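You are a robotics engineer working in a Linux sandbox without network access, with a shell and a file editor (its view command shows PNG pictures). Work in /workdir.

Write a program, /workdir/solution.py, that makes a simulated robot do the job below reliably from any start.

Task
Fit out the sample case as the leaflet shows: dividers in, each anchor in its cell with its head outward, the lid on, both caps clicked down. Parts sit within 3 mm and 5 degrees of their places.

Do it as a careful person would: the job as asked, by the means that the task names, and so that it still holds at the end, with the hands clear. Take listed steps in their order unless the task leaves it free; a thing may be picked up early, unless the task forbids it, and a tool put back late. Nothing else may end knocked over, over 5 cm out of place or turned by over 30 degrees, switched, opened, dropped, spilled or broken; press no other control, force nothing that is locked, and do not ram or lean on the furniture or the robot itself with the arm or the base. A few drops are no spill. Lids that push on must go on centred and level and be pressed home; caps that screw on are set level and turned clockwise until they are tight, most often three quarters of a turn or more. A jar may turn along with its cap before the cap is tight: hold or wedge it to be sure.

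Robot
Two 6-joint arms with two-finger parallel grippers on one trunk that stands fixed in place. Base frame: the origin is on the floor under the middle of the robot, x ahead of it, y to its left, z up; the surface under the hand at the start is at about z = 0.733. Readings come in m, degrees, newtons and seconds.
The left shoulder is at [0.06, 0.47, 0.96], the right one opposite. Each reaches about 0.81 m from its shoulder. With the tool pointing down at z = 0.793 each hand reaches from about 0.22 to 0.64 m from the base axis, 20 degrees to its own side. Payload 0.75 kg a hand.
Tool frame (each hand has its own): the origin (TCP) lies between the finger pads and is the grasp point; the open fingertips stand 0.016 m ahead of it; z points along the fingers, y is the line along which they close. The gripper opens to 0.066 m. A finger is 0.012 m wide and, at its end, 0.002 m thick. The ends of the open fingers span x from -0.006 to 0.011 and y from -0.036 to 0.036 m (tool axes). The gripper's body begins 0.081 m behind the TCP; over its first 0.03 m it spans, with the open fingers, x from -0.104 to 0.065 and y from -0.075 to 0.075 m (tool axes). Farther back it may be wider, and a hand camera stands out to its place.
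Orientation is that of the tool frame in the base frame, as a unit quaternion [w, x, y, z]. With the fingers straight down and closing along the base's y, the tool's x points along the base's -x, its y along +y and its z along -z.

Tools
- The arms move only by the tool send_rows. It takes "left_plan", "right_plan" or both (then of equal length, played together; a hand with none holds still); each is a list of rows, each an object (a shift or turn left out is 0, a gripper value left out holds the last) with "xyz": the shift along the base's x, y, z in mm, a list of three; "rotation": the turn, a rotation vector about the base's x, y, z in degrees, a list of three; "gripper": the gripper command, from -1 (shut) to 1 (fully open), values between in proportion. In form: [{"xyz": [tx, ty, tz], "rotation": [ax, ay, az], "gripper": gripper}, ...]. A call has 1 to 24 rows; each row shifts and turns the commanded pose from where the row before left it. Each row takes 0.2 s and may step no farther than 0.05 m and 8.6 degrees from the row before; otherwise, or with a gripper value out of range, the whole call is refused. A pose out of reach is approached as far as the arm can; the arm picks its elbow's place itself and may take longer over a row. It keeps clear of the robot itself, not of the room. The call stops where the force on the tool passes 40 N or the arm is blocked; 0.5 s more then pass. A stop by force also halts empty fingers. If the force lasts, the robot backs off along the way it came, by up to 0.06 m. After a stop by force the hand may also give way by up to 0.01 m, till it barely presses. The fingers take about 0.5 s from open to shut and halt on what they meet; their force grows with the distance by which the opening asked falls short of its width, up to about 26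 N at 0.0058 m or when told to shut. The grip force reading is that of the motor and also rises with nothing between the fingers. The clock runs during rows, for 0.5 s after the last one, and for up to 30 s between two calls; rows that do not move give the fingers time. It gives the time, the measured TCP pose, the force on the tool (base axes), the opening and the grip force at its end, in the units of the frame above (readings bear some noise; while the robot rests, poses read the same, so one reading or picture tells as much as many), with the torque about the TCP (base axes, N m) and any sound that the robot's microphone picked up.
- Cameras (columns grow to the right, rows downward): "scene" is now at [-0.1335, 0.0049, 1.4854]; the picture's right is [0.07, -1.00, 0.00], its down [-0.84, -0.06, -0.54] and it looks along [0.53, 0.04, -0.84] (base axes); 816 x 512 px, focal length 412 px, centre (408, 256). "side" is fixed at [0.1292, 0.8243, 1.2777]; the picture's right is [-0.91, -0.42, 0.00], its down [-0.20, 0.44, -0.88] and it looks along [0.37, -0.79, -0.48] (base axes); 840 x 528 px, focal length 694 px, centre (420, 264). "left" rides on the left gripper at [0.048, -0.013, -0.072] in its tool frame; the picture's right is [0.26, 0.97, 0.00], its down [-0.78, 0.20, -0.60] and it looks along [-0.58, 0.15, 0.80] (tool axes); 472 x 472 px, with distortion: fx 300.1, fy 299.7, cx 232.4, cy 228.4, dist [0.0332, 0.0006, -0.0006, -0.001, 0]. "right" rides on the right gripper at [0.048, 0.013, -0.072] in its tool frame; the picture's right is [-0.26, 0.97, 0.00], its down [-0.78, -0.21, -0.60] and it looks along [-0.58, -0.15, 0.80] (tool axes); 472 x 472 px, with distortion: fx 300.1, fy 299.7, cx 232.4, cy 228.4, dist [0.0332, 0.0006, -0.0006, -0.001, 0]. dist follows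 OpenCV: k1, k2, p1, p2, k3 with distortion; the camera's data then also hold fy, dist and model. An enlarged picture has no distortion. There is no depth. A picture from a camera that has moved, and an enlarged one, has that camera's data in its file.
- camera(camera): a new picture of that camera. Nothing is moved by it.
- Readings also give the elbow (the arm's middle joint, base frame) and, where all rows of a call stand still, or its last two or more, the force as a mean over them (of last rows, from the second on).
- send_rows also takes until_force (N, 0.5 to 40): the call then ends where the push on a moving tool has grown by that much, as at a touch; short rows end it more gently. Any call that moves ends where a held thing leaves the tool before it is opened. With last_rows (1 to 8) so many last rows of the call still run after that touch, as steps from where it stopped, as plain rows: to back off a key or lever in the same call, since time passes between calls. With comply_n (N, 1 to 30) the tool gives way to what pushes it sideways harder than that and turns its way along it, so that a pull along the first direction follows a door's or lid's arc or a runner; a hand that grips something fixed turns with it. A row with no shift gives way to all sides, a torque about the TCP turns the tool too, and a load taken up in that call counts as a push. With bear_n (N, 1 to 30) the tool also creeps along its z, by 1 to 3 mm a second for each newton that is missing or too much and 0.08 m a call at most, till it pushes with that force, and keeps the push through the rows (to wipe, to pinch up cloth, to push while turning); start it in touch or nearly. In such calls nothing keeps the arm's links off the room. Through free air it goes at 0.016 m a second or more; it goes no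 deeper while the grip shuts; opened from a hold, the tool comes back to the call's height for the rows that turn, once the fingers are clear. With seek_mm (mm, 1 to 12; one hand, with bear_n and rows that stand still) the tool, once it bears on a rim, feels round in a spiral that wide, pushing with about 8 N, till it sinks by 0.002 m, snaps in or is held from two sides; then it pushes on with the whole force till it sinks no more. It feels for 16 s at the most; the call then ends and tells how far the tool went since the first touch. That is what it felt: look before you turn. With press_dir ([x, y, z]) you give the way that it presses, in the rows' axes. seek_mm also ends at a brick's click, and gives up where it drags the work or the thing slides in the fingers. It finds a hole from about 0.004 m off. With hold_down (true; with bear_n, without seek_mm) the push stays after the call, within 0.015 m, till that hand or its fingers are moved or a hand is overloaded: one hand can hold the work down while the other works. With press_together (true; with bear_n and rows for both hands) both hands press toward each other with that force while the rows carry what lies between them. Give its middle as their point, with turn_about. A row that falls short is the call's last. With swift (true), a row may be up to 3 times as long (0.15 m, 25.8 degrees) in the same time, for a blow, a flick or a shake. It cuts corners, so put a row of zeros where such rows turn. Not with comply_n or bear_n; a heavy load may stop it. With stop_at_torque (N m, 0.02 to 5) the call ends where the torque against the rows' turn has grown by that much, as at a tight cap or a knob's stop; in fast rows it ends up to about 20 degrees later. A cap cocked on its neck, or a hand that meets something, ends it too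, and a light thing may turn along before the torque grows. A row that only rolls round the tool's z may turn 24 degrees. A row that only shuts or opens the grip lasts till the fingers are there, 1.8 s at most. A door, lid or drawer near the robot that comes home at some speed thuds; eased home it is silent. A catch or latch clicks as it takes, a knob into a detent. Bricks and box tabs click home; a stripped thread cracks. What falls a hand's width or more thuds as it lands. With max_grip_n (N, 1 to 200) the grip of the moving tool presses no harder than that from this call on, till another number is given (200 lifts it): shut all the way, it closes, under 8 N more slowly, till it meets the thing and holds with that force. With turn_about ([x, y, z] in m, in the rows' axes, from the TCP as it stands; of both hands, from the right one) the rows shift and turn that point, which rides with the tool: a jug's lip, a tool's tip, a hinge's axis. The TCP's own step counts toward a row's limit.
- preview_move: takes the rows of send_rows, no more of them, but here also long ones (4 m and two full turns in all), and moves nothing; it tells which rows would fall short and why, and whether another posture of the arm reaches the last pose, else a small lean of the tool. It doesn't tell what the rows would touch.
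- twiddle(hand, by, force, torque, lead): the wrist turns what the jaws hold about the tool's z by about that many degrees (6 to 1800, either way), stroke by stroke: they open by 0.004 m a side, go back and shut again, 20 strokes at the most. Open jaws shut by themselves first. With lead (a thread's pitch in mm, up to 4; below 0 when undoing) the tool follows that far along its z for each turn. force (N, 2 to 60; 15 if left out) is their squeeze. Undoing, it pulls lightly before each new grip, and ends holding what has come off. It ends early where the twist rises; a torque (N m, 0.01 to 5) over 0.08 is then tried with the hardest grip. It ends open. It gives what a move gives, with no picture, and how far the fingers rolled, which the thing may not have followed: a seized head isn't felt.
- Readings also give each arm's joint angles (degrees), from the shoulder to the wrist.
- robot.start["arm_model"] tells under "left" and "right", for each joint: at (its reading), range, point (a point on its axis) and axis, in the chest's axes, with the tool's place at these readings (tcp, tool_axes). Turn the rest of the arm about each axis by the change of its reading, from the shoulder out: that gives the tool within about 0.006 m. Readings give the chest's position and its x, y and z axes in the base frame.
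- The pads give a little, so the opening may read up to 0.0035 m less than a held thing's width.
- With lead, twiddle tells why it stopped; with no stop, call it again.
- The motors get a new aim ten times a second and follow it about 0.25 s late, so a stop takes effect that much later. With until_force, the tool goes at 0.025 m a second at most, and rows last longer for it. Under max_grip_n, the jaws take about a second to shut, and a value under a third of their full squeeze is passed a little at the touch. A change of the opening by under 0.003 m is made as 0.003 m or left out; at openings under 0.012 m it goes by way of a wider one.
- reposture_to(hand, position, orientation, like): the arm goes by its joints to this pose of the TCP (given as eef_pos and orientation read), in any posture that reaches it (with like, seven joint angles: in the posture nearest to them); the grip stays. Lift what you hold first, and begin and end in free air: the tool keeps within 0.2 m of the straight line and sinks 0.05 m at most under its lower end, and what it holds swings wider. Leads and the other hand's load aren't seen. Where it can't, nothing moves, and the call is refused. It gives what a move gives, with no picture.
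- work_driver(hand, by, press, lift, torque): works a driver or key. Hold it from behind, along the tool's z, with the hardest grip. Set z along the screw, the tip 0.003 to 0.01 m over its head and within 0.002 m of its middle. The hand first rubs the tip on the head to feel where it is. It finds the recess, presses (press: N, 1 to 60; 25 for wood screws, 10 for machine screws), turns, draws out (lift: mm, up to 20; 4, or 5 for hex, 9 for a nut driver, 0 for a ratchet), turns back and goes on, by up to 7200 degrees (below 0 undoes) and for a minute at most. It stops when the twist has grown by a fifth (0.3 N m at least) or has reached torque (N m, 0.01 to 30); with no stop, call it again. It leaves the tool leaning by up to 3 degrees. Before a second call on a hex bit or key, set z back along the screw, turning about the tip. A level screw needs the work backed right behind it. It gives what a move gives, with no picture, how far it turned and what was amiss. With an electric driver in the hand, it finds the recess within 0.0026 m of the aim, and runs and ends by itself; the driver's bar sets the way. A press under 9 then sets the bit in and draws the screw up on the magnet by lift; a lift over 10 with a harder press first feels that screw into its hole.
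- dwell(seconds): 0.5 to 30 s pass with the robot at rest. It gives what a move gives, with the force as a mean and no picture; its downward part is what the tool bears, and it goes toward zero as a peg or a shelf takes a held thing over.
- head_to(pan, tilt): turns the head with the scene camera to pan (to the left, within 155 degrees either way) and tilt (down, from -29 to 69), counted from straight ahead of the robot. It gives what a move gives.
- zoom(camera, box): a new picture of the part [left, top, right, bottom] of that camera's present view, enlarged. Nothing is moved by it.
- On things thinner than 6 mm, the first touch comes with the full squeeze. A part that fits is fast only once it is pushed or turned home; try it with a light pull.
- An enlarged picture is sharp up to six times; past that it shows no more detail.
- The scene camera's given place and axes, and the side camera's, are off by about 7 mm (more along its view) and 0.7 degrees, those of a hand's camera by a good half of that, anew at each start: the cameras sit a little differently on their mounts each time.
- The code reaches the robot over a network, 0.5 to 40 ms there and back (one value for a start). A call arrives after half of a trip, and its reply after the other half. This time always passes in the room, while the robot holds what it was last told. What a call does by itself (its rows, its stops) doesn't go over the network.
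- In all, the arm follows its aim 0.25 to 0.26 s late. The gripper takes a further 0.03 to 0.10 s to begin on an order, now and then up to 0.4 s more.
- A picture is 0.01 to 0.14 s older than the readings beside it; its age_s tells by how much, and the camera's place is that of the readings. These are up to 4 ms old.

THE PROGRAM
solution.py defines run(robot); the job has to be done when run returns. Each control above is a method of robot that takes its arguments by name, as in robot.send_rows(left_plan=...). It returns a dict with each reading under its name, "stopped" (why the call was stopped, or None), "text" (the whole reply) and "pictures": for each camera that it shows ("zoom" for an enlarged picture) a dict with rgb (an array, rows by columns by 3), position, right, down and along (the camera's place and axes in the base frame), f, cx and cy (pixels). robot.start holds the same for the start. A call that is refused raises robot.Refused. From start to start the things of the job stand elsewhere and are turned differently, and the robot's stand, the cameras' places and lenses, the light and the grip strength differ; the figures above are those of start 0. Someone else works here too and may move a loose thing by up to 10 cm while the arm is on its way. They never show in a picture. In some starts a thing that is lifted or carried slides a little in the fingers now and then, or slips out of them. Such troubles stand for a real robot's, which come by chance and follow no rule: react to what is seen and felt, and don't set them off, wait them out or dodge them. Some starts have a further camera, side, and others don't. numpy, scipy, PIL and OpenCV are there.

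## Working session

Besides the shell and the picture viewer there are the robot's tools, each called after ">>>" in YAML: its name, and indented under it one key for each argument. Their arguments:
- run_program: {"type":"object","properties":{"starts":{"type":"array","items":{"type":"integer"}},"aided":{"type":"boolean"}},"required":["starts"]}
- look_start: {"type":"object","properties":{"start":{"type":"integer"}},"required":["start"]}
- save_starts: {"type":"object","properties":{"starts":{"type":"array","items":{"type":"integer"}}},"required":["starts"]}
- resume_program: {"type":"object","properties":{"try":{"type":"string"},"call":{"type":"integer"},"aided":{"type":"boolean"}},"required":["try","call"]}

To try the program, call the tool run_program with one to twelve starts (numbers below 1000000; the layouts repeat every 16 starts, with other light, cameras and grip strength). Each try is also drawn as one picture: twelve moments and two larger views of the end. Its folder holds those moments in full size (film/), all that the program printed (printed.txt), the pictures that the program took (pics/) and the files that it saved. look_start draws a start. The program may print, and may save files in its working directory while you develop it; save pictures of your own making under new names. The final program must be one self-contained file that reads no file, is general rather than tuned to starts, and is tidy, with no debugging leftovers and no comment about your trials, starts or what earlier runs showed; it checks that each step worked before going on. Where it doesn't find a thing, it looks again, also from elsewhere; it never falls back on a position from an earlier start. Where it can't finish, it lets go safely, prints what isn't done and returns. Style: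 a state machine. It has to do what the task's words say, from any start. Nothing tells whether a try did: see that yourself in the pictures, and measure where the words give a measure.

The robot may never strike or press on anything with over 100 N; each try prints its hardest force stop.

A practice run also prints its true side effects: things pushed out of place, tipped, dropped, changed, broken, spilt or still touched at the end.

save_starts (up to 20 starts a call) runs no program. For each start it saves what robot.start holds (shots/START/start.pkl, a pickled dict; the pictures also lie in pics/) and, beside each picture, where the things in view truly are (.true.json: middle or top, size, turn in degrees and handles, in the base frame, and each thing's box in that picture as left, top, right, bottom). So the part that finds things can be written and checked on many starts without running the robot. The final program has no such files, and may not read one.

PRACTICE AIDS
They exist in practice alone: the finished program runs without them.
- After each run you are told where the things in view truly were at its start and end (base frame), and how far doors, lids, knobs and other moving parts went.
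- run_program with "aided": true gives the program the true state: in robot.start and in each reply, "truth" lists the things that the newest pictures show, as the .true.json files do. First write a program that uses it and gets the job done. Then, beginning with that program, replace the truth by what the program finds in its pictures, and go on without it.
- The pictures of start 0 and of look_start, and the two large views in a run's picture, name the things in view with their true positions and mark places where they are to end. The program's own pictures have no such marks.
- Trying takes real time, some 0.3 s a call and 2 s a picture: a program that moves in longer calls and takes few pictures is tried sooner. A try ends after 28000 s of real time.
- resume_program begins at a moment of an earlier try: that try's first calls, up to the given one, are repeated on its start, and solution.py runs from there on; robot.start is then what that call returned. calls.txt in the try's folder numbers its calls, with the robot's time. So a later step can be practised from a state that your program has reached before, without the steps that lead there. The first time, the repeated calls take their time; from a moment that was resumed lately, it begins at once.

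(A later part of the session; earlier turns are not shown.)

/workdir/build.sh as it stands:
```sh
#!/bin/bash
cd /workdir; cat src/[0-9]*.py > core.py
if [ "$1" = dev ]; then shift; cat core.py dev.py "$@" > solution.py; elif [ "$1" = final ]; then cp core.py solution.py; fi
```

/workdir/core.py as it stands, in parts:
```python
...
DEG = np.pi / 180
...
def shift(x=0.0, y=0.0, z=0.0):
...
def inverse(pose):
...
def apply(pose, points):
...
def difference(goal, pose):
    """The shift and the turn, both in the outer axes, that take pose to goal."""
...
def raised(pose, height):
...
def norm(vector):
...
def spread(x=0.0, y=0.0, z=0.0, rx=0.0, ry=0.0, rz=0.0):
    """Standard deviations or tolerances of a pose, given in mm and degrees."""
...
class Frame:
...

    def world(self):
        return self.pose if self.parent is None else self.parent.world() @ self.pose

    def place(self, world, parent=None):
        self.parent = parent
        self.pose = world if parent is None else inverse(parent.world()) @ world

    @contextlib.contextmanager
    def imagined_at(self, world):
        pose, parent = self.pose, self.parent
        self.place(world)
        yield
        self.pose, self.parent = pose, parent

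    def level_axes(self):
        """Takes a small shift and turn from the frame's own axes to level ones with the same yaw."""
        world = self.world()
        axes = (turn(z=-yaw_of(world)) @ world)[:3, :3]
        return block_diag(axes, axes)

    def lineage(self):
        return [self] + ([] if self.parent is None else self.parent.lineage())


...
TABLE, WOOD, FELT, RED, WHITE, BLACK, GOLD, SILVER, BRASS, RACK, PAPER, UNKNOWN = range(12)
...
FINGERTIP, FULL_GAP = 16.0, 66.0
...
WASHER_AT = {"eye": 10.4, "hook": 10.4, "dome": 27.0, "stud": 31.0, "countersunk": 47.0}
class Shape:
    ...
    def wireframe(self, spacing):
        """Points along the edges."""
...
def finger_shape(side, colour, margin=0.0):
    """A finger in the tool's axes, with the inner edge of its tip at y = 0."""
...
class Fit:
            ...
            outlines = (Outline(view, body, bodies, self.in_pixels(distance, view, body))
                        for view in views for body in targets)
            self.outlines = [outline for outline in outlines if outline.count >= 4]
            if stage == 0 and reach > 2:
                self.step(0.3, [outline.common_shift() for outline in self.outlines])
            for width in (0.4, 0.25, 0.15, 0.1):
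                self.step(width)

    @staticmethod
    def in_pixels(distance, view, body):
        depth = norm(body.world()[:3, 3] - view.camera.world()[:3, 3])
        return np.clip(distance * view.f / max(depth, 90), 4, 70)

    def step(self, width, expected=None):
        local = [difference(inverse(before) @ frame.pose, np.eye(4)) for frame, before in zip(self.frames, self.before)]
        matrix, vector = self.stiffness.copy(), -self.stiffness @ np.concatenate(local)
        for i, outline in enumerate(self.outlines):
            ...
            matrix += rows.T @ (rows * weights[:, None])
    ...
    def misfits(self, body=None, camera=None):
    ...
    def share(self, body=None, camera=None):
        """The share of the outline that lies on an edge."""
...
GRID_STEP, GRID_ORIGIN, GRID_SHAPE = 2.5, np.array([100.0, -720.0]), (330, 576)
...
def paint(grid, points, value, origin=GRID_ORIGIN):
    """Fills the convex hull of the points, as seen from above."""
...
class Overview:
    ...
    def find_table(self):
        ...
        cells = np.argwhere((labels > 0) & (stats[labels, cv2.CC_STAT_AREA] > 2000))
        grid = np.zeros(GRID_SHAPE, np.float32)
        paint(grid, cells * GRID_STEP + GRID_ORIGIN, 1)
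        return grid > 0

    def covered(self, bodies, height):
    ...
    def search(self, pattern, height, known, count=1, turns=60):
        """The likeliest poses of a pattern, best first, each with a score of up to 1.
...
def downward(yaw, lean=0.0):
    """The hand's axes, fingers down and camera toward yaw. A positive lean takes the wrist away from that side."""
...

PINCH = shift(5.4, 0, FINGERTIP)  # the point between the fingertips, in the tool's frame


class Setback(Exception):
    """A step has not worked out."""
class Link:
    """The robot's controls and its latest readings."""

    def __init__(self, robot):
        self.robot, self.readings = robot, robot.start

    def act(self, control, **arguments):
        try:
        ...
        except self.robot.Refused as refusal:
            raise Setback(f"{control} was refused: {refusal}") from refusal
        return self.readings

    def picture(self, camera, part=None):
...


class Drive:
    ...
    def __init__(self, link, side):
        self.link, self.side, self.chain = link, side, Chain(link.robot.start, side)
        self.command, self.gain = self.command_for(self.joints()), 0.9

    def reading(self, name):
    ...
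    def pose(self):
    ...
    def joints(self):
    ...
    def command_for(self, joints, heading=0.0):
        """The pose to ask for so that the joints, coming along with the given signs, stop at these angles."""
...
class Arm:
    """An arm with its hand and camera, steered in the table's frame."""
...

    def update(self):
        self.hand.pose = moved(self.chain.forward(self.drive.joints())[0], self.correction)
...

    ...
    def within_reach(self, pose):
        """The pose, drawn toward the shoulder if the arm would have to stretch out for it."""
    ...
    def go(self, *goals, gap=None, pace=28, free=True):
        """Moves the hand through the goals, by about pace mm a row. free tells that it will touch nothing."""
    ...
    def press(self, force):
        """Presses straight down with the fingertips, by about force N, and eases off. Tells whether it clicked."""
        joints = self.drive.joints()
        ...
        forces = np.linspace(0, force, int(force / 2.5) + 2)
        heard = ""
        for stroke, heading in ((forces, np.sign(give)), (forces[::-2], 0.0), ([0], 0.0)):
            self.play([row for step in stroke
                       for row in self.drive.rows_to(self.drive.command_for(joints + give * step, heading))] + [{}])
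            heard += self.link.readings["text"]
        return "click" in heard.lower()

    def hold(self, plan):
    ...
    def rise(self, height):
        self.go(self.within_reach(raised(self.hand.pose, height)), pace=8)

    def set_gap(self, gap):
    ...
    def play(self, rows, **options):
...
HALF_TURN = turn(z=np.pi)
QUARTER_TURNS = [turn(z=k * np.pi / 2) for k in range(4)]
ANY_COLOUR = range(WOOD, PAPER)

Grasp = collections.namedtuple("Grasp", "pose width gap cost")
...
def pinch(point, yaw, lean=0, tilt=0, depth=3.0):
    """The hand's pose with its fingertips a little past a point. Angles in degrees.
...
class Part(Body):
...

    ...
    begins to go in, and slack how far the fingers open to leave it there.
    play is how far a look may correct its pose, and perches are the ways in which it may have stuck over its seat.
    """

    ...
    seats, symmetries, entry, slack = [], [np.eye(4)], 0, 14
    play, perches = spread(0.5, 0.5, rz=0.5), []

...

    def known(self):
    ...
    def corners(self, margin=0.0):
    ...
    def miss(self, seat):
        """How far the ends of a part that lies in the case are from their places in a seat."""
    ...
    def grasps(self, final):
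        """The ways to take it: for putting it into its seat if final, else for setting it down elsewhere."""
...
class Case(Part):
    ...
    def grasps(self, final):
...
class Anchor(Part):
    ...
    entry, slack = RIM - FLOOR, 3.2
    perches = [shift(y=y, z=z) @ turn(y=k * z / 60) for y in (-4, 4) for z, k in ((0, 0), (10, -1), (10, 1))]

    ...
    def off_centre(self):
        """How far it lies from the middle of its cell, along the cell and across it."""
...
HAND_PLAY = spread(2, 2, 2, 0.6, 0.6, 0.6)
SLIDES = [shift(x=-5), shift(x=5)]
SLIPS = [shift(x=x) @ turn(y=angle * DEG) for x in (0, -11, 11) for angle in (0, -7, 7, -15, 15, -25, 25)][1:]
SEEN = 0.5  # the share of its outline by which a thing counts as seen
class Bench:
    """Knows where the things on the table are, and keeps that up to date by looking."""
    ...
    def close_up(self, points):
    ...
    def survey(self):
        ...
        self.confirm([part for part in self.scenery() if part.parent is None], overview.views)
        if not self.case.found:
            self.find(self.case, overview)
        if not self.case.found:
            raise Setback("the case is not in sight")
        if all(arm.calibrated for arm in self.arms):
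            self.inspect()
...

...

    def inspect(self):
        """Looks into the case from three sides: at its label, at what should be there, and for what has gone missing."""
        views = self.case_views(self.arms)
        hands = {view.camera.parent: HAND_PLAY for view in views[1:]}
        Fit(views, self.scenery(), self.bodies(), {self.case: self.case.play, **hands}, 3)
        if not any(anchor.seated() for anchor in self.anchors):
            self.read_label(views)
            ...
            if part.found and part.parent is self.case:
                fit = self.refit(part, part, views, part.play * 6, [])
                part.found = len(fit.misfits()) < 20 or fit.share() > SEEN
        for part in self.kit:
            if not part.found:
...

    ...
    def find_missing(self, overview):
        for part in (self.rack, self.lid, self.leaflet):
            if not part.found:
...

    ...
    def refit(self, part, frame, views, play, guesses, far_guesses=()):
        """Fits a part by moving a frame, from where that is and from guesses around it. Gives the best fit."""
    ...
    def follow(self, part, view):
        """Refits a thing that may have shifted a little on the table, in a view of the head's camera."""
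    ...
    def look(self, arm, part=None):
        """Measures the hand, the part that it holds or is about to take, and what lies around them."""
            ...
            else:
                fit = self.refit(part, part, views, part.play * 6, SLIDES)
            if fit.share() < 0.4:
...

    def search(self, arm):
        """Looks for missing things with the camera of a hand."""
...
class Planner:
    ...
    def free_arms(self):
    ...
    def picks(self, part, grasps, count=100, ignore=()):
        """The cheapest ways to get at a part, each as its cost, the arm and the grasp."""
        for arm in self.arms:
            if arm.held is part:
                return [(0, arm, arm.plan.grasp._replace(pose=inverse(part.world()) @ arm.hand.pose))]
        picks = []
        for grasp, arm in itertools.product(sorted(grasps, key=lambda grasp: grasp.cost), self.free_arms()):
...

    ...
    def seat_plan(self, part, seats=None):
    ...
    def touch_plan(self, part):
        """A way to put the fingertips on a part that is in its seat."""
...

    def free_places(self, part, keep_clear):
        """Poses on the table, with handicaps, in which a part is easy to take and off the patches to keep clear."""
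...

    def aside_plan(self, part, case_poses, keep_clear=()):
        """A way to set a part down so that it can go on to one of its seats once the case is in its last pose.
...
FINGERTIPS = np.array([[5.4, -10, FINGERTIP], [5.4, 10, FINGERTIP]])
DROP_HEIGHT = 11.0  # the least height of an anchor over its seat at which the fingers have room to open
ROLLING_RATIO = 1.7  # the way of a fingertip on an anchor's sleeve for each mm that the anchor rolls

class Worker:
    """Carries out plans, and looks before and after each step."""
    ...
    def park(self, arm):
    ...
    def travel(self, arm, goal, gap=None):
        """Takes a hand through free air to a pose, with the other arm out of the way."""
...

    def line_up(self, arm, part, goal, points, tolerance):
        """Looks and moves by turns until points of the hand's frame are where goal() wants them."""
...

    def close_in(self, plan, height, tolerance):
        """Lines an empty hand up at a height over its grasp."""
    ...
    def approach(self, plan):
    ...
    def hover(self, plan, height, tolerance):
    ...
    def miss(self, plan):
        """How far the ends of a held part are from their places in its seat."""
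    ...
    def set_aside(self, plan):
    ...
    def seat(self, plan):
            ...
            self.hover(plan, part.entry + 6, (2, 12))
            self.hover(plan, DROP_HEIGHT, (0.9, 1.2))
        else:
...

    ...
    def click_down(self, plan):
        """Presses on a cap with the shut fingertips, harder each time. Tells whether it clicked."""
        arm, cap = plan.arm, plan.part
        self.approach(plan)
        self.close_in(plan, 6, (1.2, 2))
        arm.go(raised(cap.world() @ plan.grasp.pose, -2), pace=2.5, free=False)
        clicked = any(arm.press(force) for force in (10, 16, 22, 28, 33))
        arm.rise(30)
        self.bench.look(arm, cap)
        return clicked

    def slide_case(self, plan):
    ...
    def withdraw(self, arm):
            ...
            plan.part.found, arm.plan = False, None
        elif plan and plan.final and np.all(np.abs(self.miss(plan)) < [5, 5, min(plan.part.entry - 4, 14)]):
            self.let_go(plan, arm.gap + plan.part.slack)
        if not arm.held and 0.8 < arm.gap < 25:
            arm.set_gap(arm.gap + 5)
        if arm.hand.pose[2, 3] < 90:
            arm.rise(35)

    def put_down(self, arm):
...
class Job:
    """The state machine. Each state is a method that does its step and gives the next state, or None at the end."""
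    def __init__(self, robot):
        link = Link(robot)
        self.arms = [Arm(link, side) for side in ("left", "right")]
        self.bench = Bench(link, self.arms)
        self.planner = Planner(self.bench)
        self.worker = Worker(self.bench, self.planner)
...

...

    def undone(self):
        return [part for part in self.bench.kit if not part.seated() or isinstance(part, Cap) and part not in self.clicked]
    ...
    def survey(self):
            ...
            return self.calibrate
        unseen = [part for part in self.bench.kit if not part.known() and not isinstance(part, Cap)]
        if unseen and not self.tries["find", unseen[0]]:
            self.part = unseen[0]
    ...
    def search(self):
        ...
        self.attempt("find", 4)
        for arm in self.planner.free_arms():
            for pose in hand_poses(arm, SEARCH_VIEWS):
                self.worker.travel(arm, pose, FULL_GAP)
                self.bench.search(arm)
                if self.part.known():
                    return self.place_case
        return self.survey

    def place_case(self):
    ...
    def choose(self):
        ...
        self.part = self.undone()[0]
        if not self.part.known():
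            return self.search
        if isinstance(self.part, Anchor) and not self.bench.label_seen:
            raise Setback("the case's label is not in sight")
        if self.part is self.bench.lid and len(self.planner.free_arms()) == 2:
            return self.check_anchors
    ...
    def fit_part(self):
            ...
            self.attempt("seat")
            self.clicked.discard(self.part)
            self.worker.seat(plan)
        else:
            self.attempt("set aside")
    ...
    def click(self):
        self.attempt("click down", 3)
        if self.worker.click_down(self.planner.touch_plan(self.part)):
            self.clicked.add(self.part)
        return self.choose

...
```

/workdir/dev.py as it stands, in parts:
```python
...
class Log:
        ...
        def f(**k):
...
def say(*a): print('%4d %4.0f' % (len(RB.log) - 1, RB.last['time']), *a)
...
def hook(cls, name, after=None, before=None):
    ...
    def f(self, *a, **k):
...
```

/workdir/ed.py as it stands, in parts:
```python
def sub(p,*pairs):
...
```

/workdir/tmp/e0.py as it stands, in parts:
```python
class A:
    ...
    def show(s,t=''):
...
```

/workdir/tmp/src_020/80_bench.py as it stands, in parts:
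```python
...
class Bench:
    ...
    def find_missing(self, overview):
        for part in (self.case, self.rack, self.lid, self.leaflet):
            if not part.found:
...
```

View /workdir/tmp/a.jpg

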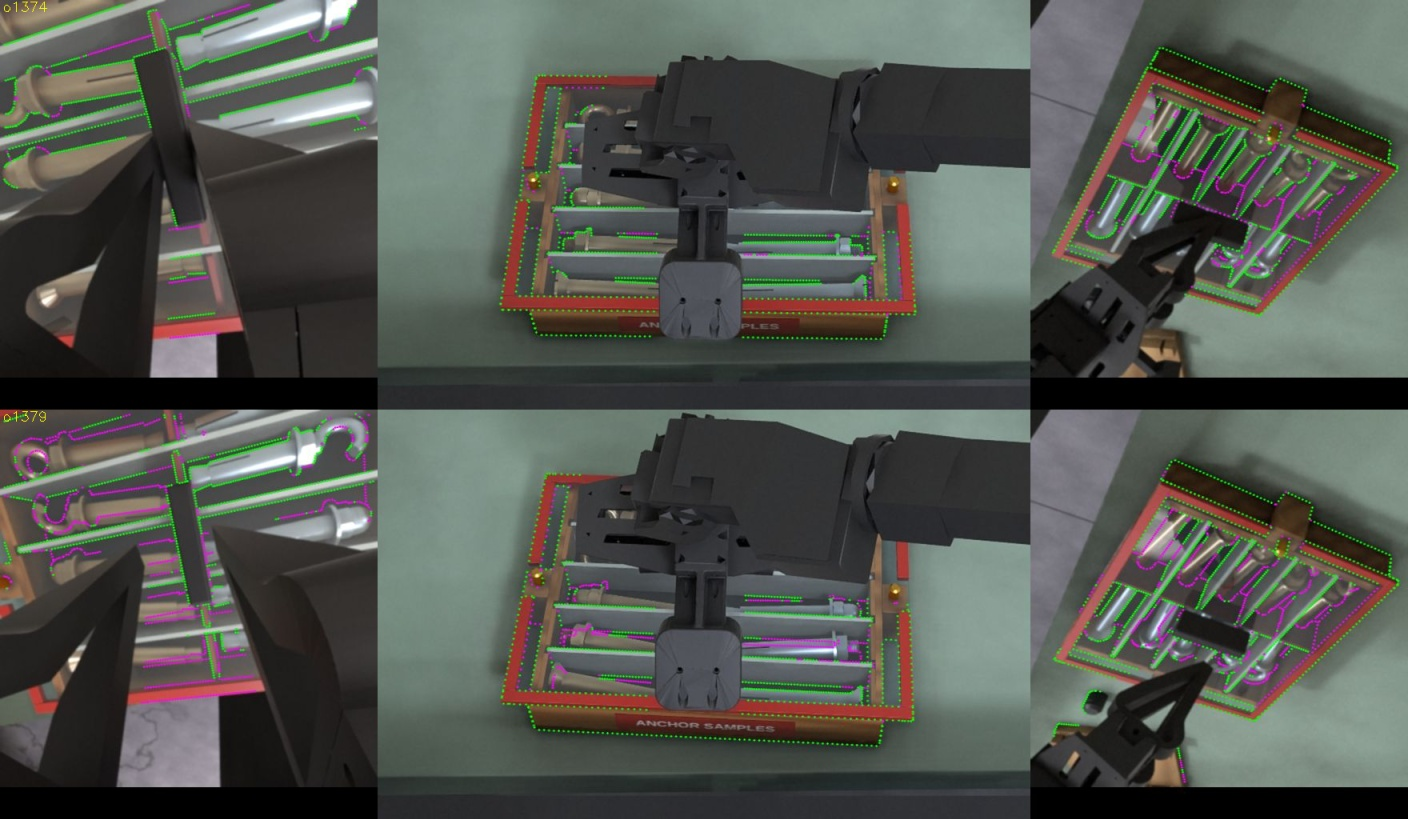

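```bash
cd /workdir && cat > tmp/t25.py <<'E'
import re,glob,numpy as np
from core import *
F=finger_shape(1,BLACK).wireframe(0.3); R=[]
for d in sorted(glob.glob('runs/022*')):
    for l in open(d+'/printed.txt'):
        m=re.search(r'SEAT (\w+) (\w+) anchor (\w+) \[(.*)\]',l)
        if m: head=m[2]; lean=float(m[4].split()[0])
        m=re.search(r'X release (\d) \[(.*?)\] gap (\S+) (\S+) \S+ hand \[(.*)\]',l)
        if m: rel=(int(m[1]),np.array(m[2].split(),float),float(m[4]),np.array(m[5].split(),float))
        m=re.search(r'SEATED .* anchor .* true \[(.*)\]',l)
        if m:
            a=Anchor(SILVER,head); g=min(a.grasps(True)[:],key=lambda g:abs(np.arcsin(g.pose[2,0])/DEG-lean)+abs(g.pose[2,1])*50)
            W=[]
            for g in a.grasps(True):
                if abs(np.arcsin(g.pose[2,0])/DEG-lean)<2.5 and abs(g.pose[2,1])<.01:
                    P=apply(raised(a.seats[0]@g.pose,rel[1][2]+rel[3][2]),F+[0,rel[2]/2,0]); W.append(np.abs(P[P[:,2]<35.2,1]-a.seats[0][1,3]).max())
            R.append((np.mean(W),rel[0],head,lean,rel[1],rel[2],rel[3][:3],np.array(m[1].split(),float)[:2]))
for r in sorted(R,key=first): print('%.1f v%d %-11s %3d'%r[:4],*r[4:])
E
./py tmp/t25.py
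```

```text
14.4 v2 countersunk   0 [ 0.  -0.2 11.9] 17.0 [ 1.  -2.8  2.6] [2.  0.1]
14.4 v2 stud          0 [ 0.7 -0.3 11.8] 16.7 [ 1.2 -2.9  2. ] [1.1 0. ]
14.7 v0 eye           9 [ 0.   0.3 11.7] 16.5 [-0.1 -1.7  2. ] [ 0.7 -1. ]
14.8 v0 stud          0 [-0.4  0.3 10.9] 16.2 [0.2 0.3 1.2] [-0.5  0. ]
14.9 v0 hook          0 [ 0.9  0.1 11.4] 16.3 [0.3 0.2 0.7] [ 0.4 -2.2]
14.9 v2 countersunk   0 [-0.5  0.1 10.3] 16.8 [ 1.1 -2.4  2.9] [0.5 0. ]
15.0 v0 dome          0 [-0.7 -0.3 10.9] 16.5 [0.4 0.1 1.1] [-0.   0.4]
15.0 v0 eye           0 [ 0.5  0.5 11. ] 16.2 [ 1.2 -1.9  0.6] [-1.1  0.1]
15.1 v2 hook          0 [ 0.5 -0.1 10.9] 17.0 [ 0.2 -0.6  1.5] [1.1 2.2]
15.2 v1 stud          0 [-0.   0.3  8. ] 14.6 [ 1.  -2.3  1.6] [ 0.5 -3. ]
15.2 v0 eye           0 [ 0.5 -0.4 10.3] 16.3 [ 0.5 -0.8  1.1] [0.2 0.2]
15.2 v1 stud          0 [0.  0.1 8.6] 15.3 [ 0.5 -1.5  1.6] [0.7 0.1]
15.3 v0 countersunk   0 [ 0.5  0.  12. ] 16.5 [-0.2 -0.9 -0.3] [ 0.8 -0. ]
15.5 v1 hook          0 [-0.4 -0.3  8. ] 15.4 [ 0.4 -1.4  1.9] [-1.8 -3.1]
15.5 v1 eye           0 [-0.1 -0.3  7.7] 14.6 [1.  0.  1.2] [1. 4.]
15.5 v0 dome          0 [-0.3  0.2 10.3] 16.2 [ 0.1 -0.   0.1] [-0.5  0. ]
15.6 v2 countersunk  -9 [ 0.1  0.1 11.8] 16.8 [ 0.6 -0.4  0.6] [0.5 0.2]
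15.6 v1 dome          0 [-0.6 -0.   8.5] 14.7 [-0.  -1.3  0.2] [1.5 1.1]
15.6 v2 hook          0 [ 0.   0.3 11.5] 16.8 [-1.1  0.7 -0.4] [ 1.  -0.2]
15.6 v2 eye           0 [-0.6  0.4 11.3] 16.8 [ 0.6 -2.  -0.1] [-0.3 -0.5]
15.6 v2 stud          0 [-0.4  0.6 12.2] 16.7 [-0.8  0.3 -1.3] [-0.1 -3.1]
15.8 v2 eye           0 [-0.5  0.5 10.4] 16.7 [-0.1 -0.1  0.3] [-1.5 -0.9]
15.8 v1 countersunk   0 [-0.1  0.4  8.6] 15.0 [ 1.2 -0.2  0.5] [0.5 1. ]
15.9 v0 hook          9 [-0.2  0.2 10.7] 16.3 [ 0.1 -0.   0.1] [0.8 0.2]
16.1 v1 dome          0 [ 0.1 -0.4  7.5] 15.0 [0.1 0.2 0.2] [-0.4 -3.1]
16.1 v1 eye           0 [0.1 0.4 7.9] 15.0 [-0.1  0.4  0.1] [ 1.3 -1. ]
16.2 v3 hook          9 [0.1 0.3 6.6] 14.3 [0.2 0.  1.4] [ 1.  -0.8]
16.2 v0 dome         23 [-0.2  0.5 10.2] 16.7 [-0.2 -1.1  3.6] [-0.4 -4. ]
16.2 v2 dome          9 [-0.4 -0.3 10.6] 16.7 [ 0.3 -0.1 -0. ] [ 0.5 -0. ]
16.3 v1 stud          0 [0.1 0.7 7.7] 13.9 [-0.8  0.5 -1.3] [-0.7  0.6]
16.3 v2 eye           9 [-0.1  0.2 10.8] 16.8 [-0.7  0.3 -0.2] [ 1. -1.]
16.4 v3 hook          0 [-0.2 -0.7  6.2] 14.6 [0.1 0.1 0.8] [-1.3 -0.2]
16.5 v3 countersunk   0 [-0.1 -0.2  6.9] 16.3 [ 0.6 -0.7  2. ] [-0.3  2. ]
16.5 v3 stud        -17 [-0.  -0.6  7.6] 13.4 [-0.  -0.   0.1] [ 0.4 -1.9]
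16.6 v2 dome         17 [ 0.4 -0.2 11.7] 17.0 [-0.4 -0.7  0. ] [ 0.5 -1.9]
16.7 v3 countersunk   0 [0.  0.2 6.4] 14.6 [ 0.4 -0.   0.1] [0.  0.9]
16.8 v3 eye           9 [-0.5 -0.5  6.8] 15.0 [-0.2 -0.   0.7] [ 0.5 -2. ]
16.9 v3 hook          0 [0.5 0.1 7.4] 16.2 [ 0.4 -1.   0. ] [ 0.4 -2. ]
17.0 v3 stud          0 [0.2 0.1 6.4] 16.5 [ 0.1 -0.6  1.3] [0.1 3. ]
17.0 v0 countersunk  24 [ 0.6  0.4 10.9] 14.7 [ 0.3 -0.5  0.4] [1.2 0.1]
17.0 v3 eye           0 [ 0.1 -0.5  5.9] 15.4 [-0.  -0.6  0.6] [-1.2 -1. ]
17.1 v3 dome          0 [-0.2  0.6  6.8] 16.3 [0.8 0.1 0.3] [-0.5  0.9]
nan v0 stud        -28 [ 0.2 -0.3 11.4] 16.3 [ 0.1 -0.1  0.1] [-0.4 -3.2]
17.1 v3 dome          0 [-0.5 -0.1  6.4] 16.2 [-0.2  0.1  0.5] [-0.5  0. ]
17.2 v1 hook          9 [0.3 0.  8. ] 16.5 [-0.3 -0.1  0.2] [0.4 2.2]
numpy/_core/fromnumeric.py:3860: RuntimeWarning: Mean of empty slice.
  return _methods._mean(a, axis=axis, dtype=dtype,
numpy/_core/_methods.py:144: RuntimeWarning: invalid value encountered in scalar divide
  ret = ret.dtype.type(ret / rcount)
```

```bash
cd /workdir && cat ed.py && cat > tmp/e30.py <<'E'
from ed import sub
sub('40', '''        grid = np.zeros(GRID_SHAPE, np.float32)
        paint(grid, cells * GRID_STEP + GRID_ORIGIN, 1)
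''','''        grid = np.zeros(GRID_SHAPE, np.float32)
        if len(cells):
            paint(grid, cells * GRID_STEP + GRID_ORIGIN, 1)
''')
sub('60', '''    """The robot's controls and its latest readings."""

    def __init__(self, robot):
        self.robot, self.readings = robot, robot.start
''','''    """The robot's controls, its latest readings, and how many clicks it has heard."""

    def __init__(self, robot):
        self.robot, self.readings, self.clicks = robot, robot.start, 0
''','''refusal}") from refusal
''','''refusal}") from refusal
        self.clicks += any(sound in str(self.readings.get("heard")) for sound in ("snap", "click"))
''','''self.command, self.gain = self.command_for(self.joints()), 0.9
                raise''','''self.command, self.gain = self.pose(), FIRST_GAIN
                raise''','self.command_for(self.joints()), 0.9','self.command_for(self.joints()), FIRST_GAIN',
'''tool's frame

''','''tool's frame
FIRST_GAIN = 0.9  # the share of a miss that is made up for while the commanded pose is known only roughly

''',''' and eases off. Tells whether it clicked."""''',''' and eases off."""''','''        heard = ""
''','','''            heard += self.link.readings["text"]
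        return "click" in heard.lower()
''','','''        self.go(self.within_reach(raised(self.hand.pose, height)), pace=8)
''','''        goal = self.within_reach(raised(self.hand.pose, height))
        self.go(goal, pace=8, free=False)
        if goal[2, 3] - self.hand.pose[2, 3] > max(12, 0.4 * height):
            raise Setback(f"the {self.side} hand does not come free")
''','''    def update(self):''','''    def pinches(self):
        return self.gap > 0.8 and self.drive.reading("finger_force") > 5

    def update(self):''')
sub('70','''    @staticmethod
    def distances''','''    @staticmethod
    def viewpoints():
        """The poses of an open hand in which its camera looks into all the cells."""
        return [Grasp(shift(k * (55 + 5 * lean), 0, 290) @ downward((90 - 90 * k) * DEG, lean * DEG), 0, FULL_GAP, lean / 100)
                for k in (-1, 1) for lean in (0, 10, 20)]

    @staticmethod
    def distances''')
sub('80','''        if not self.case.found:
            raise Setback("the case is not in sight")
        if all(arm.calibrated for arm in self.arms):
            self.inspect()
''','''        if self.case.found and all(arm.calibrated for arm in self.arms):
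            self.inspect()
''','''    def inspect(self):
        """Looks into the case from three sides: at its label, at what should be there, and for what has gone missing."""
''','''    def inspect(self, closely=False):
        """Looks into the case from three sides: at its label, at what should be there, and for what has gone missing.

        Only when a hand looks in closely are things forgotten that don't show.
        """
''','''                fit = self.refit(part, part, views, part.play * 6, [])
                part.found = len(fit.misfits()) < 20 or fit.share() > SEEN
''','''                fit = self.refit(part, part, views, part.play * 6, [], part.strays)
                part.found = not closely or len(fit.misfits()) < 20 or fit.share() > SEEN
''','for part in (self.rack, self.lid, self.leaflet):','for part in (self.case, self.rack, self.lid, self.leaflet):',
'part.play * 6, SLIDES)','part.play * 6, part.strays)','''SLIDES = [shift(x=-5), shift(x=5)]
''','')
sub('70','''    play is how far a look may correct its pose, and perches are the ways in which it may have stuck over its seat.
''','''    play is how far a look may correct its pose, strays are the ways in which it may have shifted unseen, and
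    perches those in which it may have stuck over its seat.
''','play, perches = spread(0.5, 0.5, rz=0.5), []','play, strays, perches = spread(0.5, 0.5, rz=0.5), SLIDES, []',
'''ANY_COLOUR =''','''SLIDES = [shift(x=-5), shift(x=5)]
ANY_COLOUR =''','''    perches = [shift(y=y, z=z)''','''    strays = SLIDES + [shift(y=-5), shift(y=5)]
    perches = [shift(y=y, z=z)''')
sub('85','''    def free_places(''','''    def viewpoint(self):
        """An arm that is to look into the case, and the pose of its hand for that."""
        case = self.bench.case
        for _, arm, grasp in self.picks(case, case.viewpoints(), 1):
            return arm, case.world() @ grasp.pose
        raise Setback("no hand can look into the case")

    def free_places(''')
sub('88','''DROP_HEIGHT = 11.0  # the least height of an anchor over its seat at which the fingers have room to open
''','''DROP_HEIGHT = 11.0  # the least height of an anchor over its seat at which upright fingers have room to open
''','self.hover(plan, DROP_HEIGHT, (0.9, 1.2))','self.hover(plan, DROP_HEIGHT * (1 + abs(plan.grasp.pose[2, 0])), (0.9, 1.2))',
'''harder each time. Tells whether it clicked."""
        arm, cap = plan.arm, plan.part
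''','''harder each time, until it clicks."""
        arm, cap, clicks = plan.arm, plan.part, plan.arm.link.clicks
''','''        clicked = any(arm.press(force) for force in (10, 16, 22, 28, 33))
''','''        for force in (14, 22, 29):
            if arm.link.clicks == clicks:
                arm.press(force)
''','''        return clicked
''','','''        elif plan and plan.final and np.all(np.abs(self.miss(plan)) < [5, 5, min(plan.part.entry - 4, 14)]):
''','''        elif plan and plan.final and np.all(np.abs(self.miss(plan)) < [4, 4, 6]):
''','''        if not arm.held and 0.8 < arm.gap < 25:
            arm.set_gap(arm.gap + 5)
        if arm.hand.pose[2, 3] < 90:
            arm.rise(35)
''','''        if not arm.held and arm.pinches():
            arm.set_gap(min(arm.gap + 5, FULL_GAP))
        if arm.hand.pose[2, 3] < 90:
            arm.rise(35)
            arm.drive.gain = FIRST_GAIN
''','''    def line_up(''','''    def inspect(self):
        arm, pose = self.planner.viewpoint()
        self.travel(arm, pose, FULL_GAP)
        self.bench.inspect(closely=True)

    def line_up(''')
sub('90','''        link = Link(robot)
        self.arms = [Arm(link, side) for side in ("left", "right")]
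        self.bench = Bench(link, self.arms)
''','''        self.link = Link(robot)
        self.arms = [Arm(self.link, side) for side in ("left", "right")]
        self.bench = Bench(self.link, self.arms)
''','for part in self.bench.kit if not part.known() and','for part in (self.bench.case, *self.bench.kit) if not part.known() and',
'''        for arm in self.planner.free_arms():
            for pose in hand''','''        if self.part.parent is self.bench.case and self.bench.case.found:
            self.worker.inspect()
        for arm in self.planner.free_arms():
            for pose in hand''','''                self.worker.travel(arm, pose, FULL_GAP)
                self.bench.search(arm)
                if self.part.known():
                    return self.place_case
        return self.survey
''','''                if not self.part.known():
                    self.worker.travel(arm, pose, FULL_GAP)
                    self.bench.search(arm)
        return self.survey
''','''        if unseen and not self.tries["find", unseen[0]]:''','''        if unseen and not (self.bench.case.found and self.tries["find", unseen[0]]):''',
'''            self.clicked.discard(self.part)
            self.worker.seat(plan)
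''','''            with self.listening():
                self.worker.seat(plan)
''','''        for arm in self.arms:
            self.worker.park(arm)
        self.bench.inspect()
        if self.undone()[0]''','''        self.worker.inspect()
        if self.undone()[0]''','''        if self.worker.click_down(self.planner.touch_plan(self.part)):
            self.clicked.add(self.part)
''','''        with self.listening():
            self.worker.click_down(self.planner.touch_plan(self.part))
''','''        for arm in self.arms:
            self.worker.park(arm)
        self.bench.inspect()
        return self.survey if''','''        self.worker.inspect()
        for arm in self.arms:
            self.worker.park(arm)
        return self.survey if''','''    def undone(self):''','''    @contextlib.contextmanager
    def listening(self):
        """Notes whether the part at hand clicks home meanwhile."""
        clicks = self.link.clicks
        try:
            yield
        finally:
            if self.link.clicks > clicks:
                self.clicked.add(self.part)

    def undone(self):''')
E
./py tmp/e30.py && ./build.sh && grep -n -A6 "^def downward" core.py
```

```text
def sub(p,*pairs):
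    import glob
    if p.isdigit(): p=glob.glob('/workdir/src/%s_*.py'%p)[0]
    s=open(p).read()
    for a,b in zip(pairs[::2],pairs[1::2]):
        if isinstance(a,tuple):
            i=s.index(a[0]); j=s.index(a[1],i+1) if a[1] else len(s); s=s[:i]+b+s[j:]
        else:
            assert s.count(a)>=1,('NOT FOUND',a)
            s=s.replace(a,b)
    open(p,'w').write(s)
753:def downward(yaw, lean=0.0):
754-    """The hand's axes, fingers down and camera toward yaw. A positive lean takes the wrist away from that side."""
755-    return turn(z=yaw) @ turn(x=np.pi) @ turn(y=lean)
756-
757-
758-def wrist_of(pose):
759-    return pose[:3, 3] - WRIST_BEHIND * pose[:3, 2]
```

```bash
cd /workdir && cat > tmp/e31.py <<'E'
from ed import sub
sub('70',('''        return [Grasp(shift(k * (55 + 5''','''

    @staticmethod
    def distances'''),'''        return [Grasp(side @ shift(55 - 5.5 * lean, 0, 290) @ downward(0, lean * DEG), 0, FULL_GAP, abs(lean) / 100)
                for side in (np.eye(4), HALF_TURN) for lean in (0, 10, -10, -20)]''')
sub('88',('''        off = self.bench.case.world()[:3, 1] * anchor''','''        arm.rise(25)
        self.bench.look(arm, anchor)'''),'''        across = self.bench.case.world()[:3, 1]
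        aim = shift(*across * anchor.off_centre()[1] * (ROLLING_RATIO - 1) / 2) @ anchor.world() @ plan.grasp.pose
        arm.go(raised(aim, 3), pace=3, free=False)
        for depth in (2.5, 3, 4, 5, 6):
            start, aim = aim, shift(*-across * np.clip(anchor.off_centre()[1] * 1.4, -4, 4)) @ aim
            if abs((inverse(self.bench.case.world() @ plan.target) @ aim @ PINCH)[1, 3]) > 6:
                break
            arm.go(raised(start, -depth), raised(aim, -depth), pace=1.2, free=False)
            self.bench.look(arm, anchor)
            if abs(anchor.off_centre()[1]) < 0.8:
                break
''')
E
./py tmp/e31.py
cat > tmp/m4.py <<'E'

def vari(a): return (B.anchors.index(a)+J.tries['centre',a]+int(RB.start['left_eef_pos'][0]*1e4))%3
def touches(self):
    v=vari(self); head=self.name.split()[1]
    if v==2 and head=='countersunk': v=1
    self.v=v; x,r=(WASHER_AT[head]+1,12) if v==2 else (self.waist,7); self.tp=np.array([x,0,0]); self.tr=r
    return [Grasp(pinch((x,0,r+(v<2)*5*np.sin(abs(lean)*DEG)),yaw,lean,depth=0),0,(0,3.2,4)[v],abs(lean)/40) for yaw in (0,180) for lean in (0,-9,9,-17,17,-24,24,-32)]
Anchor.touches=touches
def roll(self,plan,want=0.0,axis=1):
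    arm,anchor=plan.arm,plan.part; C=lambda:B.case.world(); ratio=2.3 if anchor.v==2 else 1.7
    if axis==0: ratio=1
    self.approach(plan); self.close_in(plan,6,(1.0,1.5))
    off=lambda:anchor.off_centre()[axis]-want
    def state(): 
        tip=apply(inverse(C()),(arm.hand.pose@PINCH)[:3,3])-apply(anchor.pose,anchor.tp); return '%.1f(%.1f %.1f)'%(anchor.off_centre()[axis],tip[axis],tip[2]-anchor.tr)
    across=C()[:3,axis]; aim=shift(*across*off()*(ratio-1)/2)@anchor.world()@plan.grasp.pose; S=[state()]; c0=C()
    arm.go(raised(aim,3),pace=3,free=False)
    for depth in (2.5,3,4,5,6):
        start,aim=aim,shift(*-across*np.clip(off()*ratio*.82,-2.4*ratio,2.4*ratio))@aim
        if abs((inverse(C()@plan.target)@aim@PINCH)[1,3])>(9 if anchor.v==2 else 6.5): break
        arm.go(raised(start,-depth),raised(aim,-depth),pace=1.2,free=False)
        B.look(arm,anchor); S.append(state())
        if abs(off())<0.8: break
    arm.rise(25); B.look(arm,anchor)
    say('X roll ax%d v%d'%(axis,anchor.v),anchor.name[:10],arm.side[0],'lean %d gap %.1f want %.1f:'%(np.arcsin(plan.grasp.pose[2,0])/DEG,arm.gap,want),*S,'end',anchor.off_centre().round(1),'case %.1f'%norm(difference(C(),c0)[:2]))
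Worker.roll_to_centre=roll
_check=Job.check_anchors
def check(s):
    if not hasattr(s,'_x'):
        s._x=1; W.inspect()
        for k,a in enumerate(B.anchors):
            if k in (2,6): roll(W,P.touch_plan(a),3*(-1)**(k//4),0)
            elif abs(a.off_centre()[1])<2 and k in (1,3,4,5,7,8): roll(W,P.touch_plan(a),3.6*(-1)**(k//2))
    return _check(s)
Job.check_anchors=check
E
cat > tmp/m5.py <<'E'

def tcase():
    t=RB.truth['wooden sample case']; return np.r_[np.array(t['centre'][:2])*1000,t['yaw']]
def vcase():
    B.follow(B.case,B.close_up(B.case.corners(35))); return B.case.pose
_let=Worker.let_go; N=[0]
def let_go(s,plan,gap):
    arm,part=plan.arm,plan.part
    if not(plan.final and part is B.lid): return _let(s,plan,gap)
    v=N[0]%3; N[0]+=1; c0=vcase(); h0=arm.hand.pose; m=s.miss(plan)[:,2].round(1)
    if v==1: arm.play([{'gripper':-1},{},{}],max_grip_n=4); arm.play([{'gripper':gap/33-1},{}],max_grip_n=4); arm.play([{}],max_grip_n=200)
    elif v==2: arm.set_gap(arm.gap+3.2); arm.set_gap(gap)
    else: arm.set_gap(gap)
    c1=vcase(); h1=arm.hand.pose
    arm.plan,part.pose,part.parent=None,plan.target,B.case; arm.rise(30); c2=vcase()
    say('X lid v%d'%v,arm.side[0],(np.arcsin(plan.grasp.pose[2,0])/DEG).round(),m,'hand',difference(h1,h0)[:3].round(1),'case',(difference(c1,c0)/U)[[0,1,5]].round(1),(difference(c2,c1)/U)[[0,1,5]].round(1),'threading',(difference(c0,s._c)/U)[[0,1,5]].round(1))
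Worker.let_go=let_go
hook(Worker,'thread',before=lambda s,p:setattr(s,'_c',vcase()))
def choose(s):
    if N[0]>=6: return None
    s.part=B.lid
    plan=P.seat_plan(B.lid)
    if plan: W.seat(plan)
    else: W.set_aside(P.aside_plan(B.lid,[B.case.pose]))
    return s.choose
Job.choose=choose
E
./build.sh dev tmp/common.py tmp/m5.py && cat mock.py | head -30; cat tmp/h1.py; timeout 280 ./py mock.py 1 tmp/h1.py 2>&1 | tail -8 | cut -c1-200
```

```text
"""kinematic stand-in for the robot (no contact physics): python3 mock.py LAYOUT ; output in tmp/mock<LAYOUT>/"""
import pickle, sys, os, numpy as np, cv2
import core as C; from core import *
import data, viz
class Mock:
    class Refused(Exception): pass
    def __init__(s,n):
        s.rng=np.random.default_rng(n); n%=16; s.start=st=pickle.load(open(f'/workdir/shots/{n}/start.pkl','rb')); L,s.table,cam=pickle.load(open('/workdir/tmp/layouts.pkl','rb'))[n]
        log,P=data.load(f'/workdir/runs/00{7+n//8}_start{n}'); s.full=P[0]['pic']; B,s.z0=viz.truth_bodies(P[0]['truth']); s.cam=cam; s.t=0; s.on_move=None
        s.b=b=Bench(type('L',(),dict(act=lambda *a,**k:0,picture=lambda *a:st['pictures']['scene']))(),[]); T={x.name:x.pose for x in B}
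        for p in b.parts: p.pose=L.get(p.name,T.get(p.name)); p.found=True; p.parent=None
        if np.cos(yaw_of(b.case.pose)-yaw_of(T['wooden sample case']))<0: b.case.pose=b.case.pose@HALF_TURN
        s.extra=[Body('pl',platform_shape(),shift(z=-s.z0)),Body('label',Shape([(RED,box((-60,60),(-96.7,-96),(8,28)))]),parent=b.case)]
        s.A={}
        class Lk: robot=s; readings=st
        for side in ('left','right'):
            d=Drive(Lk,side); e=s.rng.normal(size=15)*Calibration.PRIOR*.9; e[6:12]=[0,0,733-s.z0,0,0,0]
            m=inverse(d.pose())@given_pose(st['pictures'][side])
            s.A[side]=dict(d=d,q=d.joints(),cmd=d.command,true=d.chain.adjusted(e),gap=66.,want=66.,held=None,m=m,mt=m@shift(*s.rng.normal(size=3)*3),hand=Body('h',palm_shape()))
            s.A[side]['hand'].pose=s.A[side]['true'].forward(d.joints())[0]
    def read(s,stopped=None,text=''):
        r=dict(time=s.t,stopped=stopped,text=text,pictures={})
        for k,a in s.A.items():
            P=a['d'].chain.forward(a['q'])[0]; w=wrist_of(P); sh=a['d'].chain.shoulder
            r.update({k+'_eef_pos':P[:3,3]/1000,k+'_orientation':np.roll(Rotation.from_matrix(P[:3,:3]).as_quat(),1),k+'_joint angles':np.insert(a['q']/DEG,2,0),k+'_finger_gap':a['gap']/1000,k+'_finger_force':20,k+'_force':np.zeros(3),k+'_elbow':((w+sh)/2+UP*np.sqrt(max(0,303**2-norm(w-sh)**2/4)))/1000})
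        return r
    def head_to(s,**k): return s.read()
    def dwell(s,seconds): s.t+=seconds; return s.read()
    def release(s,a):
        p=a['held']; a['held']=None; W=p.world(); c=s.b.case; L=inverse(c.world())@W; flat=shift(*W[:2,3])@turn(z=yaw_of(W))
solution.Arm.press=lambda s,f:f>12
 440  353 look l lid 0.87 0.95 0.90 0.84 0.91 0.67 dh [-0.1 -0.  -0.1 -0.  -0.1  0. ]
 440  353 SEATED lid [-0.  0. -0. -0. -0.  0.] true None
 440  353 RESULT undone ['cross divider', 'long divider 1', 'long divider 2', 'long divider 3', 'long divider 4', 'gold eye anchor', 'gold hook anchor', 'gold dome anchor', 'gold stud anchor', 'gold c
 440  353 END wall 240 cpu 240



                                                                                                                                                                                                        
```

>>> run_program:
  starts: [3,4,8,10]
  aided: true

```text
start 3: the program ran to its end; ended at 647 s after 568 calls; force stops 0; side effects: none; picture: runs/023_start3/film.png
truly, at the start (base frame, m): wooden sample case middle [0.529, -0.036, 0.762], turned -91.0 degrees; red cross divider middle [0.327, -0.387, 0.76], turned -67.0 degrees; white long divider middle [0.351, -0.377, 0.76], turned -67.0 degrees; white long divider middle [0.375, -0.366, 0.76], turned -67.0 degrees; white long divider middle [0.399, -0.356, 0.76], turned -67.0 degrees; white long divider middle [0.423, -0.346, 0.76], turned -67.0 degrees; gold countersunk anchor middle [0.501, 0.344, 0.746], turned 91.0 degrees; gold stud anchor middle [0.378, 0.142, 0.747], turned 68.0 degrees; gold dome anchor middle [0.646, 0.213, 0.747], turned -100.0 degrees; gold hook anchor middle [0.442, 0.227, 0.748],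 turned 95.0 degrees; gold eye anchor middle [0.323, 0.352, 0.748], turned 92.0 degrees; silver countersunk anchor middle [0.374, 0.327, 0.746], turned -79.0 degrees; silver stud anchor middle [0.59, 0.207, 0.747], turned 94.0 degrees; silver dome anchor middle [0.297, 0.166, 0.747], turned -90.0 degrees; silver hook anchor middle [0.529, 0.227, 0.748], turned -76.0 degrees; silver eye anchor middle [0.433, 0.346, 0.748], turned 102.0 degrees
truly, at the end (base frame, m): wooden sample case middle [0.345, 0.04, 0.762], turned -92.0 degrees; red cross divider middle [0.327, -0.387, 0.76], turned -67.0 degrees; white long divider middle [0.351, -0.377, 0.76], turned -67.0 degrees; white long divider middle [0.375, -0.366, 0.76], turned -67.0 degrees; white long divider middle [0.399, -0.356, 0.76], turned -67.0 degrees; white long divider middle [0.423, -0.346, 0.76], turned -67.0 degrees; gold countersunk anchor middle [0.501, 0.344, 0.746], turned 91.0 degrees; gold stud anchor middle [0.46, 0.444, 0.747], turned 8.0 degrees; gold dome anchor middle [0.646, 0.213, 0.747], turned -100.0 degrees; gold hook anchor middle [0.442, 0.227, 0.748], turned 95.0 degrees; gold eye anchor middle [0.323, 0.352, 0.748], turned 92.0 degrees; silver countersunk anchor middle [0.374, 0.327, 0.746], turned -79.0 degrees; silver stud anchor middle [0.59, 0.207, 0.747], turned 94.0 degrees; silver dome anchor middle [0.322, 0.226, 0.747], turned 180.0 degrees; silver hook anchor middle [0.529, 0.227, 0.748], turned -76.0 degrees; silver eye anchor middle [0.433, 0.346, 0.748], turned 102.0 degrees

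start 4: the program ran to its end; ended at 125 s after 67 calls; force stops 0; side effects: none; picture: runs/023_start4/film.png
truly, at the start (base frame, m): wooden sample case middle [0.548, -0.027, 0.746], turned 100.0 degrees; red cross divider middle [0.389, -0.324, 0.744], turned -96.0 degrees; white long divider middle [0.415, -0.327, 0.744], turned -96.0 degrees; white long divider middle [0.441, -0.33, 0.744], turned -96.0 degrees; white long divider middle [0.467, -0.332, 0.744], turned -96.0 degrees; white long divider middle [0.493, -0.335, 0.744], turned -96.0 degrees; gold countersunk anchor middle [0.573, 0.355, 0.73], turned 80.0 degrees; gold stud anchor middle [0.47, 0.222, 0.731], turned 98.0 degrees; gold dome anchor middle [0.739, 0.365, 0.731], turned -124.0 degrees; gold hook anchor middle [0.523, 0.196, 0.732], turned 90.0 degrees; gold eye anchor middle [0.352, 0.313, 0.732], turned 88.0 degrees; silver countersunk anchor middle [0.448, 0.385, 0.73], turned -98.0 degrees; silver stud anchor middle [0.666, 0.197, 0.731], turned 95.0 degrees; silver dome anchor middle [0.377, 0.14, 0.731], turned -85.0 degrees; silver hook anchor middle [0.588, 0.203, 0.732], turned -103.0 degrees; silver eye anchor middle [0.5, 0.374, 0.732], turned 90.0 degrees
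truly, at the end (base frame, m): wooden sample case middle [0.548, -0.027, 0.746], turned 100.0 degrees; red cross divider middle [0.389, -0.324, 0.744], turned -96.0 degrees; white long divider middle [0.415, -0.327, 0.744], turned -96.0 degrees; white long divider middle [0.441, -0.33, 0.744], turned -96.0 degrees; white long divider middle [0.467, -0.332, 0.744], turned -96.0 degrees; white long divider middle [0.493, -0.335, 0.744], turned -96.0 degrees; gold countersunk anchor middle [0.573, 0.355, 0.73], turned 80.0 degrees; gold stud anchor middle [0.47, 0.222, 0.731], turned 98.0 degrees; gold dome anchor middle [0.739, 0.365, 0.731], turned -124.0 degrees; gold hook anchor middle [0.523, 0.196, 0.732], turned 90.0 degrees; gold eye anchor middle [0.352, 0.313, 0.732], turned 88.0 degrees; silver countersunk anchor middle [0.448, 0.385, 0.73], turned -98.0 degrees; silver stud anchor middle [0.666, 0.197, 0.731], turned 95.0 degrees; silver dome anchor middle [0.377, 0.14, 0.731], turned -85.0 degrees; silver hook anchor middle [0.588, 0.203, 0.732], turned -103.0 degrees; silver eye anchor middle [0.5, 0.374, 0.732], turned 90.0 degrees

start 8: the program ran to its end; ended at 630 s after 592 calls; force stops 0; side effects: none; picture: runs/023_start8/film.png
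truly, at the start (base frame, m): wooden sample case middle [0.515, 0.044, 0.764], turned -102.0 degrees; red cross divider middle [0.281, -0.273, 0.762], turned -92.0 degrees; white long divider middle [0.307, -0.274, 0.762], turned -92.0 degrees; white long divider middle [0.333, -0.275, 0.762], turned -92.0 degrees; white long divider middle [0.359, -0.276, 0.762], turned -92.0 degrees; white long divider middle [0.385, -0.277, 0.762], turned -92.0 degrees; gold countersunk anchor middle [0.483, 0.467, 0.748], turned 77.0 degrees; gold stud anchor middle [0.356, 0.262, 0.749], turned 82.0 degrees; gold dome anchor middle [0.567, 0.452, 0.749], turned -105.0 degrees; gold hook anchor middle [0.406, 0.3, 0.75], turned 89.0 degrees; gold eye anchor middle [0.317, 0.439, 0.75], turned 93.0 degrees; silver countersunk anchor middle [0.374, 0.473, 0.748], turned -86.0 degrees; silver stud anchor middle [0.594, 0.284, 0.749], turned 80.0 degrees; silver dome anchor middle [0.306, 0.299, 0.749], turned -90.0 degrees; silver hook anchor middle [0.501, 0.309, 0.75], turned -74.0 degrees; silver eye anchor middle [0.421, 0.431, 0.75], turned 91.0 degrees
truly, at the end (base frame, m): wooden sample case middle [0.351, 0.039, 0.764], turned -92.0 degrees; red cross divider middle [0.281, -0.273, 0.762], turned -92.0 degrees; white long divider middle [0.307, -0.274, 0.762], turned -92.0 degrees; white long divider middle [0.333, -0.275, 0.762], turned -92.0 degrees; white long divider middle [0.359, -0.276, 0.762], turned -92.0 degrees; white long divider middle [0.385, -0.277, 0.762], turned -92.0 degrees; gold countersunk anchor middle [0.483, 0.467, 0.748], turned 77.0 degrees; gold stud anchor middle [0.356, 0.262, 0.749], turned 82.0 degrees; gold dome anchor middle [0.567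, 0.452, 0.749], turned -105.0 degrees; gold hook anchor middle [0.406, 0.3, 0.75], turned 89.0 degrees; gold eye anchor middle [0.317, 0.439, 0.75], turned 93.0 degrees; silver countersunk anchor middle [0.374, 0.473, 0.748], turned -86.0 degrees; silver stud anchor middle [0.594, 0.284, 0.749], turned 80.0 degrees; silver dome anchor middle [0.306, 0.299, 0.749], turned -90.0 degrees; silver hook anchor middle [0.501, 0.309, 0.75], turned -74.0 degrees; silver eye anchor middle [0.421, 0.431, 0.75], turned 91.0 degrees

start 10: the program ran to its end; ended at 532 s after 488 calls; force stops 0; side effects: none; picture: runs/023_start10/film.png
truly, at the start (base frame, m): wooden sample case middle [0.477, 0.011, 0.751], turned -97.0 degrees; red cross divider middle [0.252, -0.318, 0.749], turned -84.0 degrees; white long divider middle [0.278, -0.315, 0.749], turned -84.0 degrees; white long divider middle [0.304, -0.312, 0.749], turned -84.0 degrees; white long divider middle [0.329, -0.309, 0.749], turned -84.0 degrees; white long divider middle [0.355, -0.307, 0.749], turned -84.0 degrees; gold countersunk anchor middle [0.552, 0.37, 0.735], turned 97.0 degrees; gold stud anchor middle [0.297, 0.148, 0.736], turned 72.0 degrees; gold dome anchor middle [0.696, 0.27, 0.736], turned -76.0 degrees; gold hook anchor middle [0.47, 0.243, 0.737], turned 97.0 degrees; gold eye anchor middle [0.345, 0.419, 0.737], turned 80.0 degrees; silver countersunk anchor middle [0.444, 0.4, 0.735], turned -86.0 degrees; silver stud anchor middle [0.614, 0.208, 0.736], turned 62.0 degrees; silver dome anchor middle [0.332, 0.269, 0.736], turned -99.0 degrees; silver hook anchor middle [0.55, 0.207, 0.737], turned -98.0 degrees; silver eye anchor middle [0.494, 0.37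, 0.737], turned 83.0 degrees
truly, at the end (base frame, m): wooden sample case middle [0.34, 0.037, 0.751], turned -87.0 degrees; red cross divider middle [0.252, -0.318, 0.749], turned -84.0 degrees; white long divider middle [0.278, -0.315, 0.749], turned -84.0 degrees; white long divider middle [0.304, -0.312, 0.749], turned -84.0 degrees; white long divider middle [0.329, -0.309, 0.749], turned -84.0 degrees; white long divider middle [0.355, -0.307, 0.749], turned -84.0 degrees; gold countersunk anchor middle [0.552, 0.37, 0.735], turned 97.0 degrees; gold stud anchor middle [0.401, 0.268, 0.736], turned 72.0 degrees; gold dome anchor middle [0.696, 0.27, 0.736], turned -76.0 degrees; gold hook anchor middle [0.47, 0.243, 0.737], turned 97.0 degrees; gold eye anchor middle [0.345, 0.419, 0.737], turned 80.0 degrees; silver countersunk anchor middle [0.444, 0.4, 0.735], turned -86.0 degrees; silver stud anchor middle [0.614, 0.208, 0.736], turned 62.0 degrees; silver dome anchor middle [0.332, 0.269, 0.736], turned -99.0 degrees; silver hook anchor middle [0.55, 0.207, 0.737], turned -98.0 degrees; silver eye anchor middle [0.494, 0.37, 0.737], turned 83.0 degrees
```

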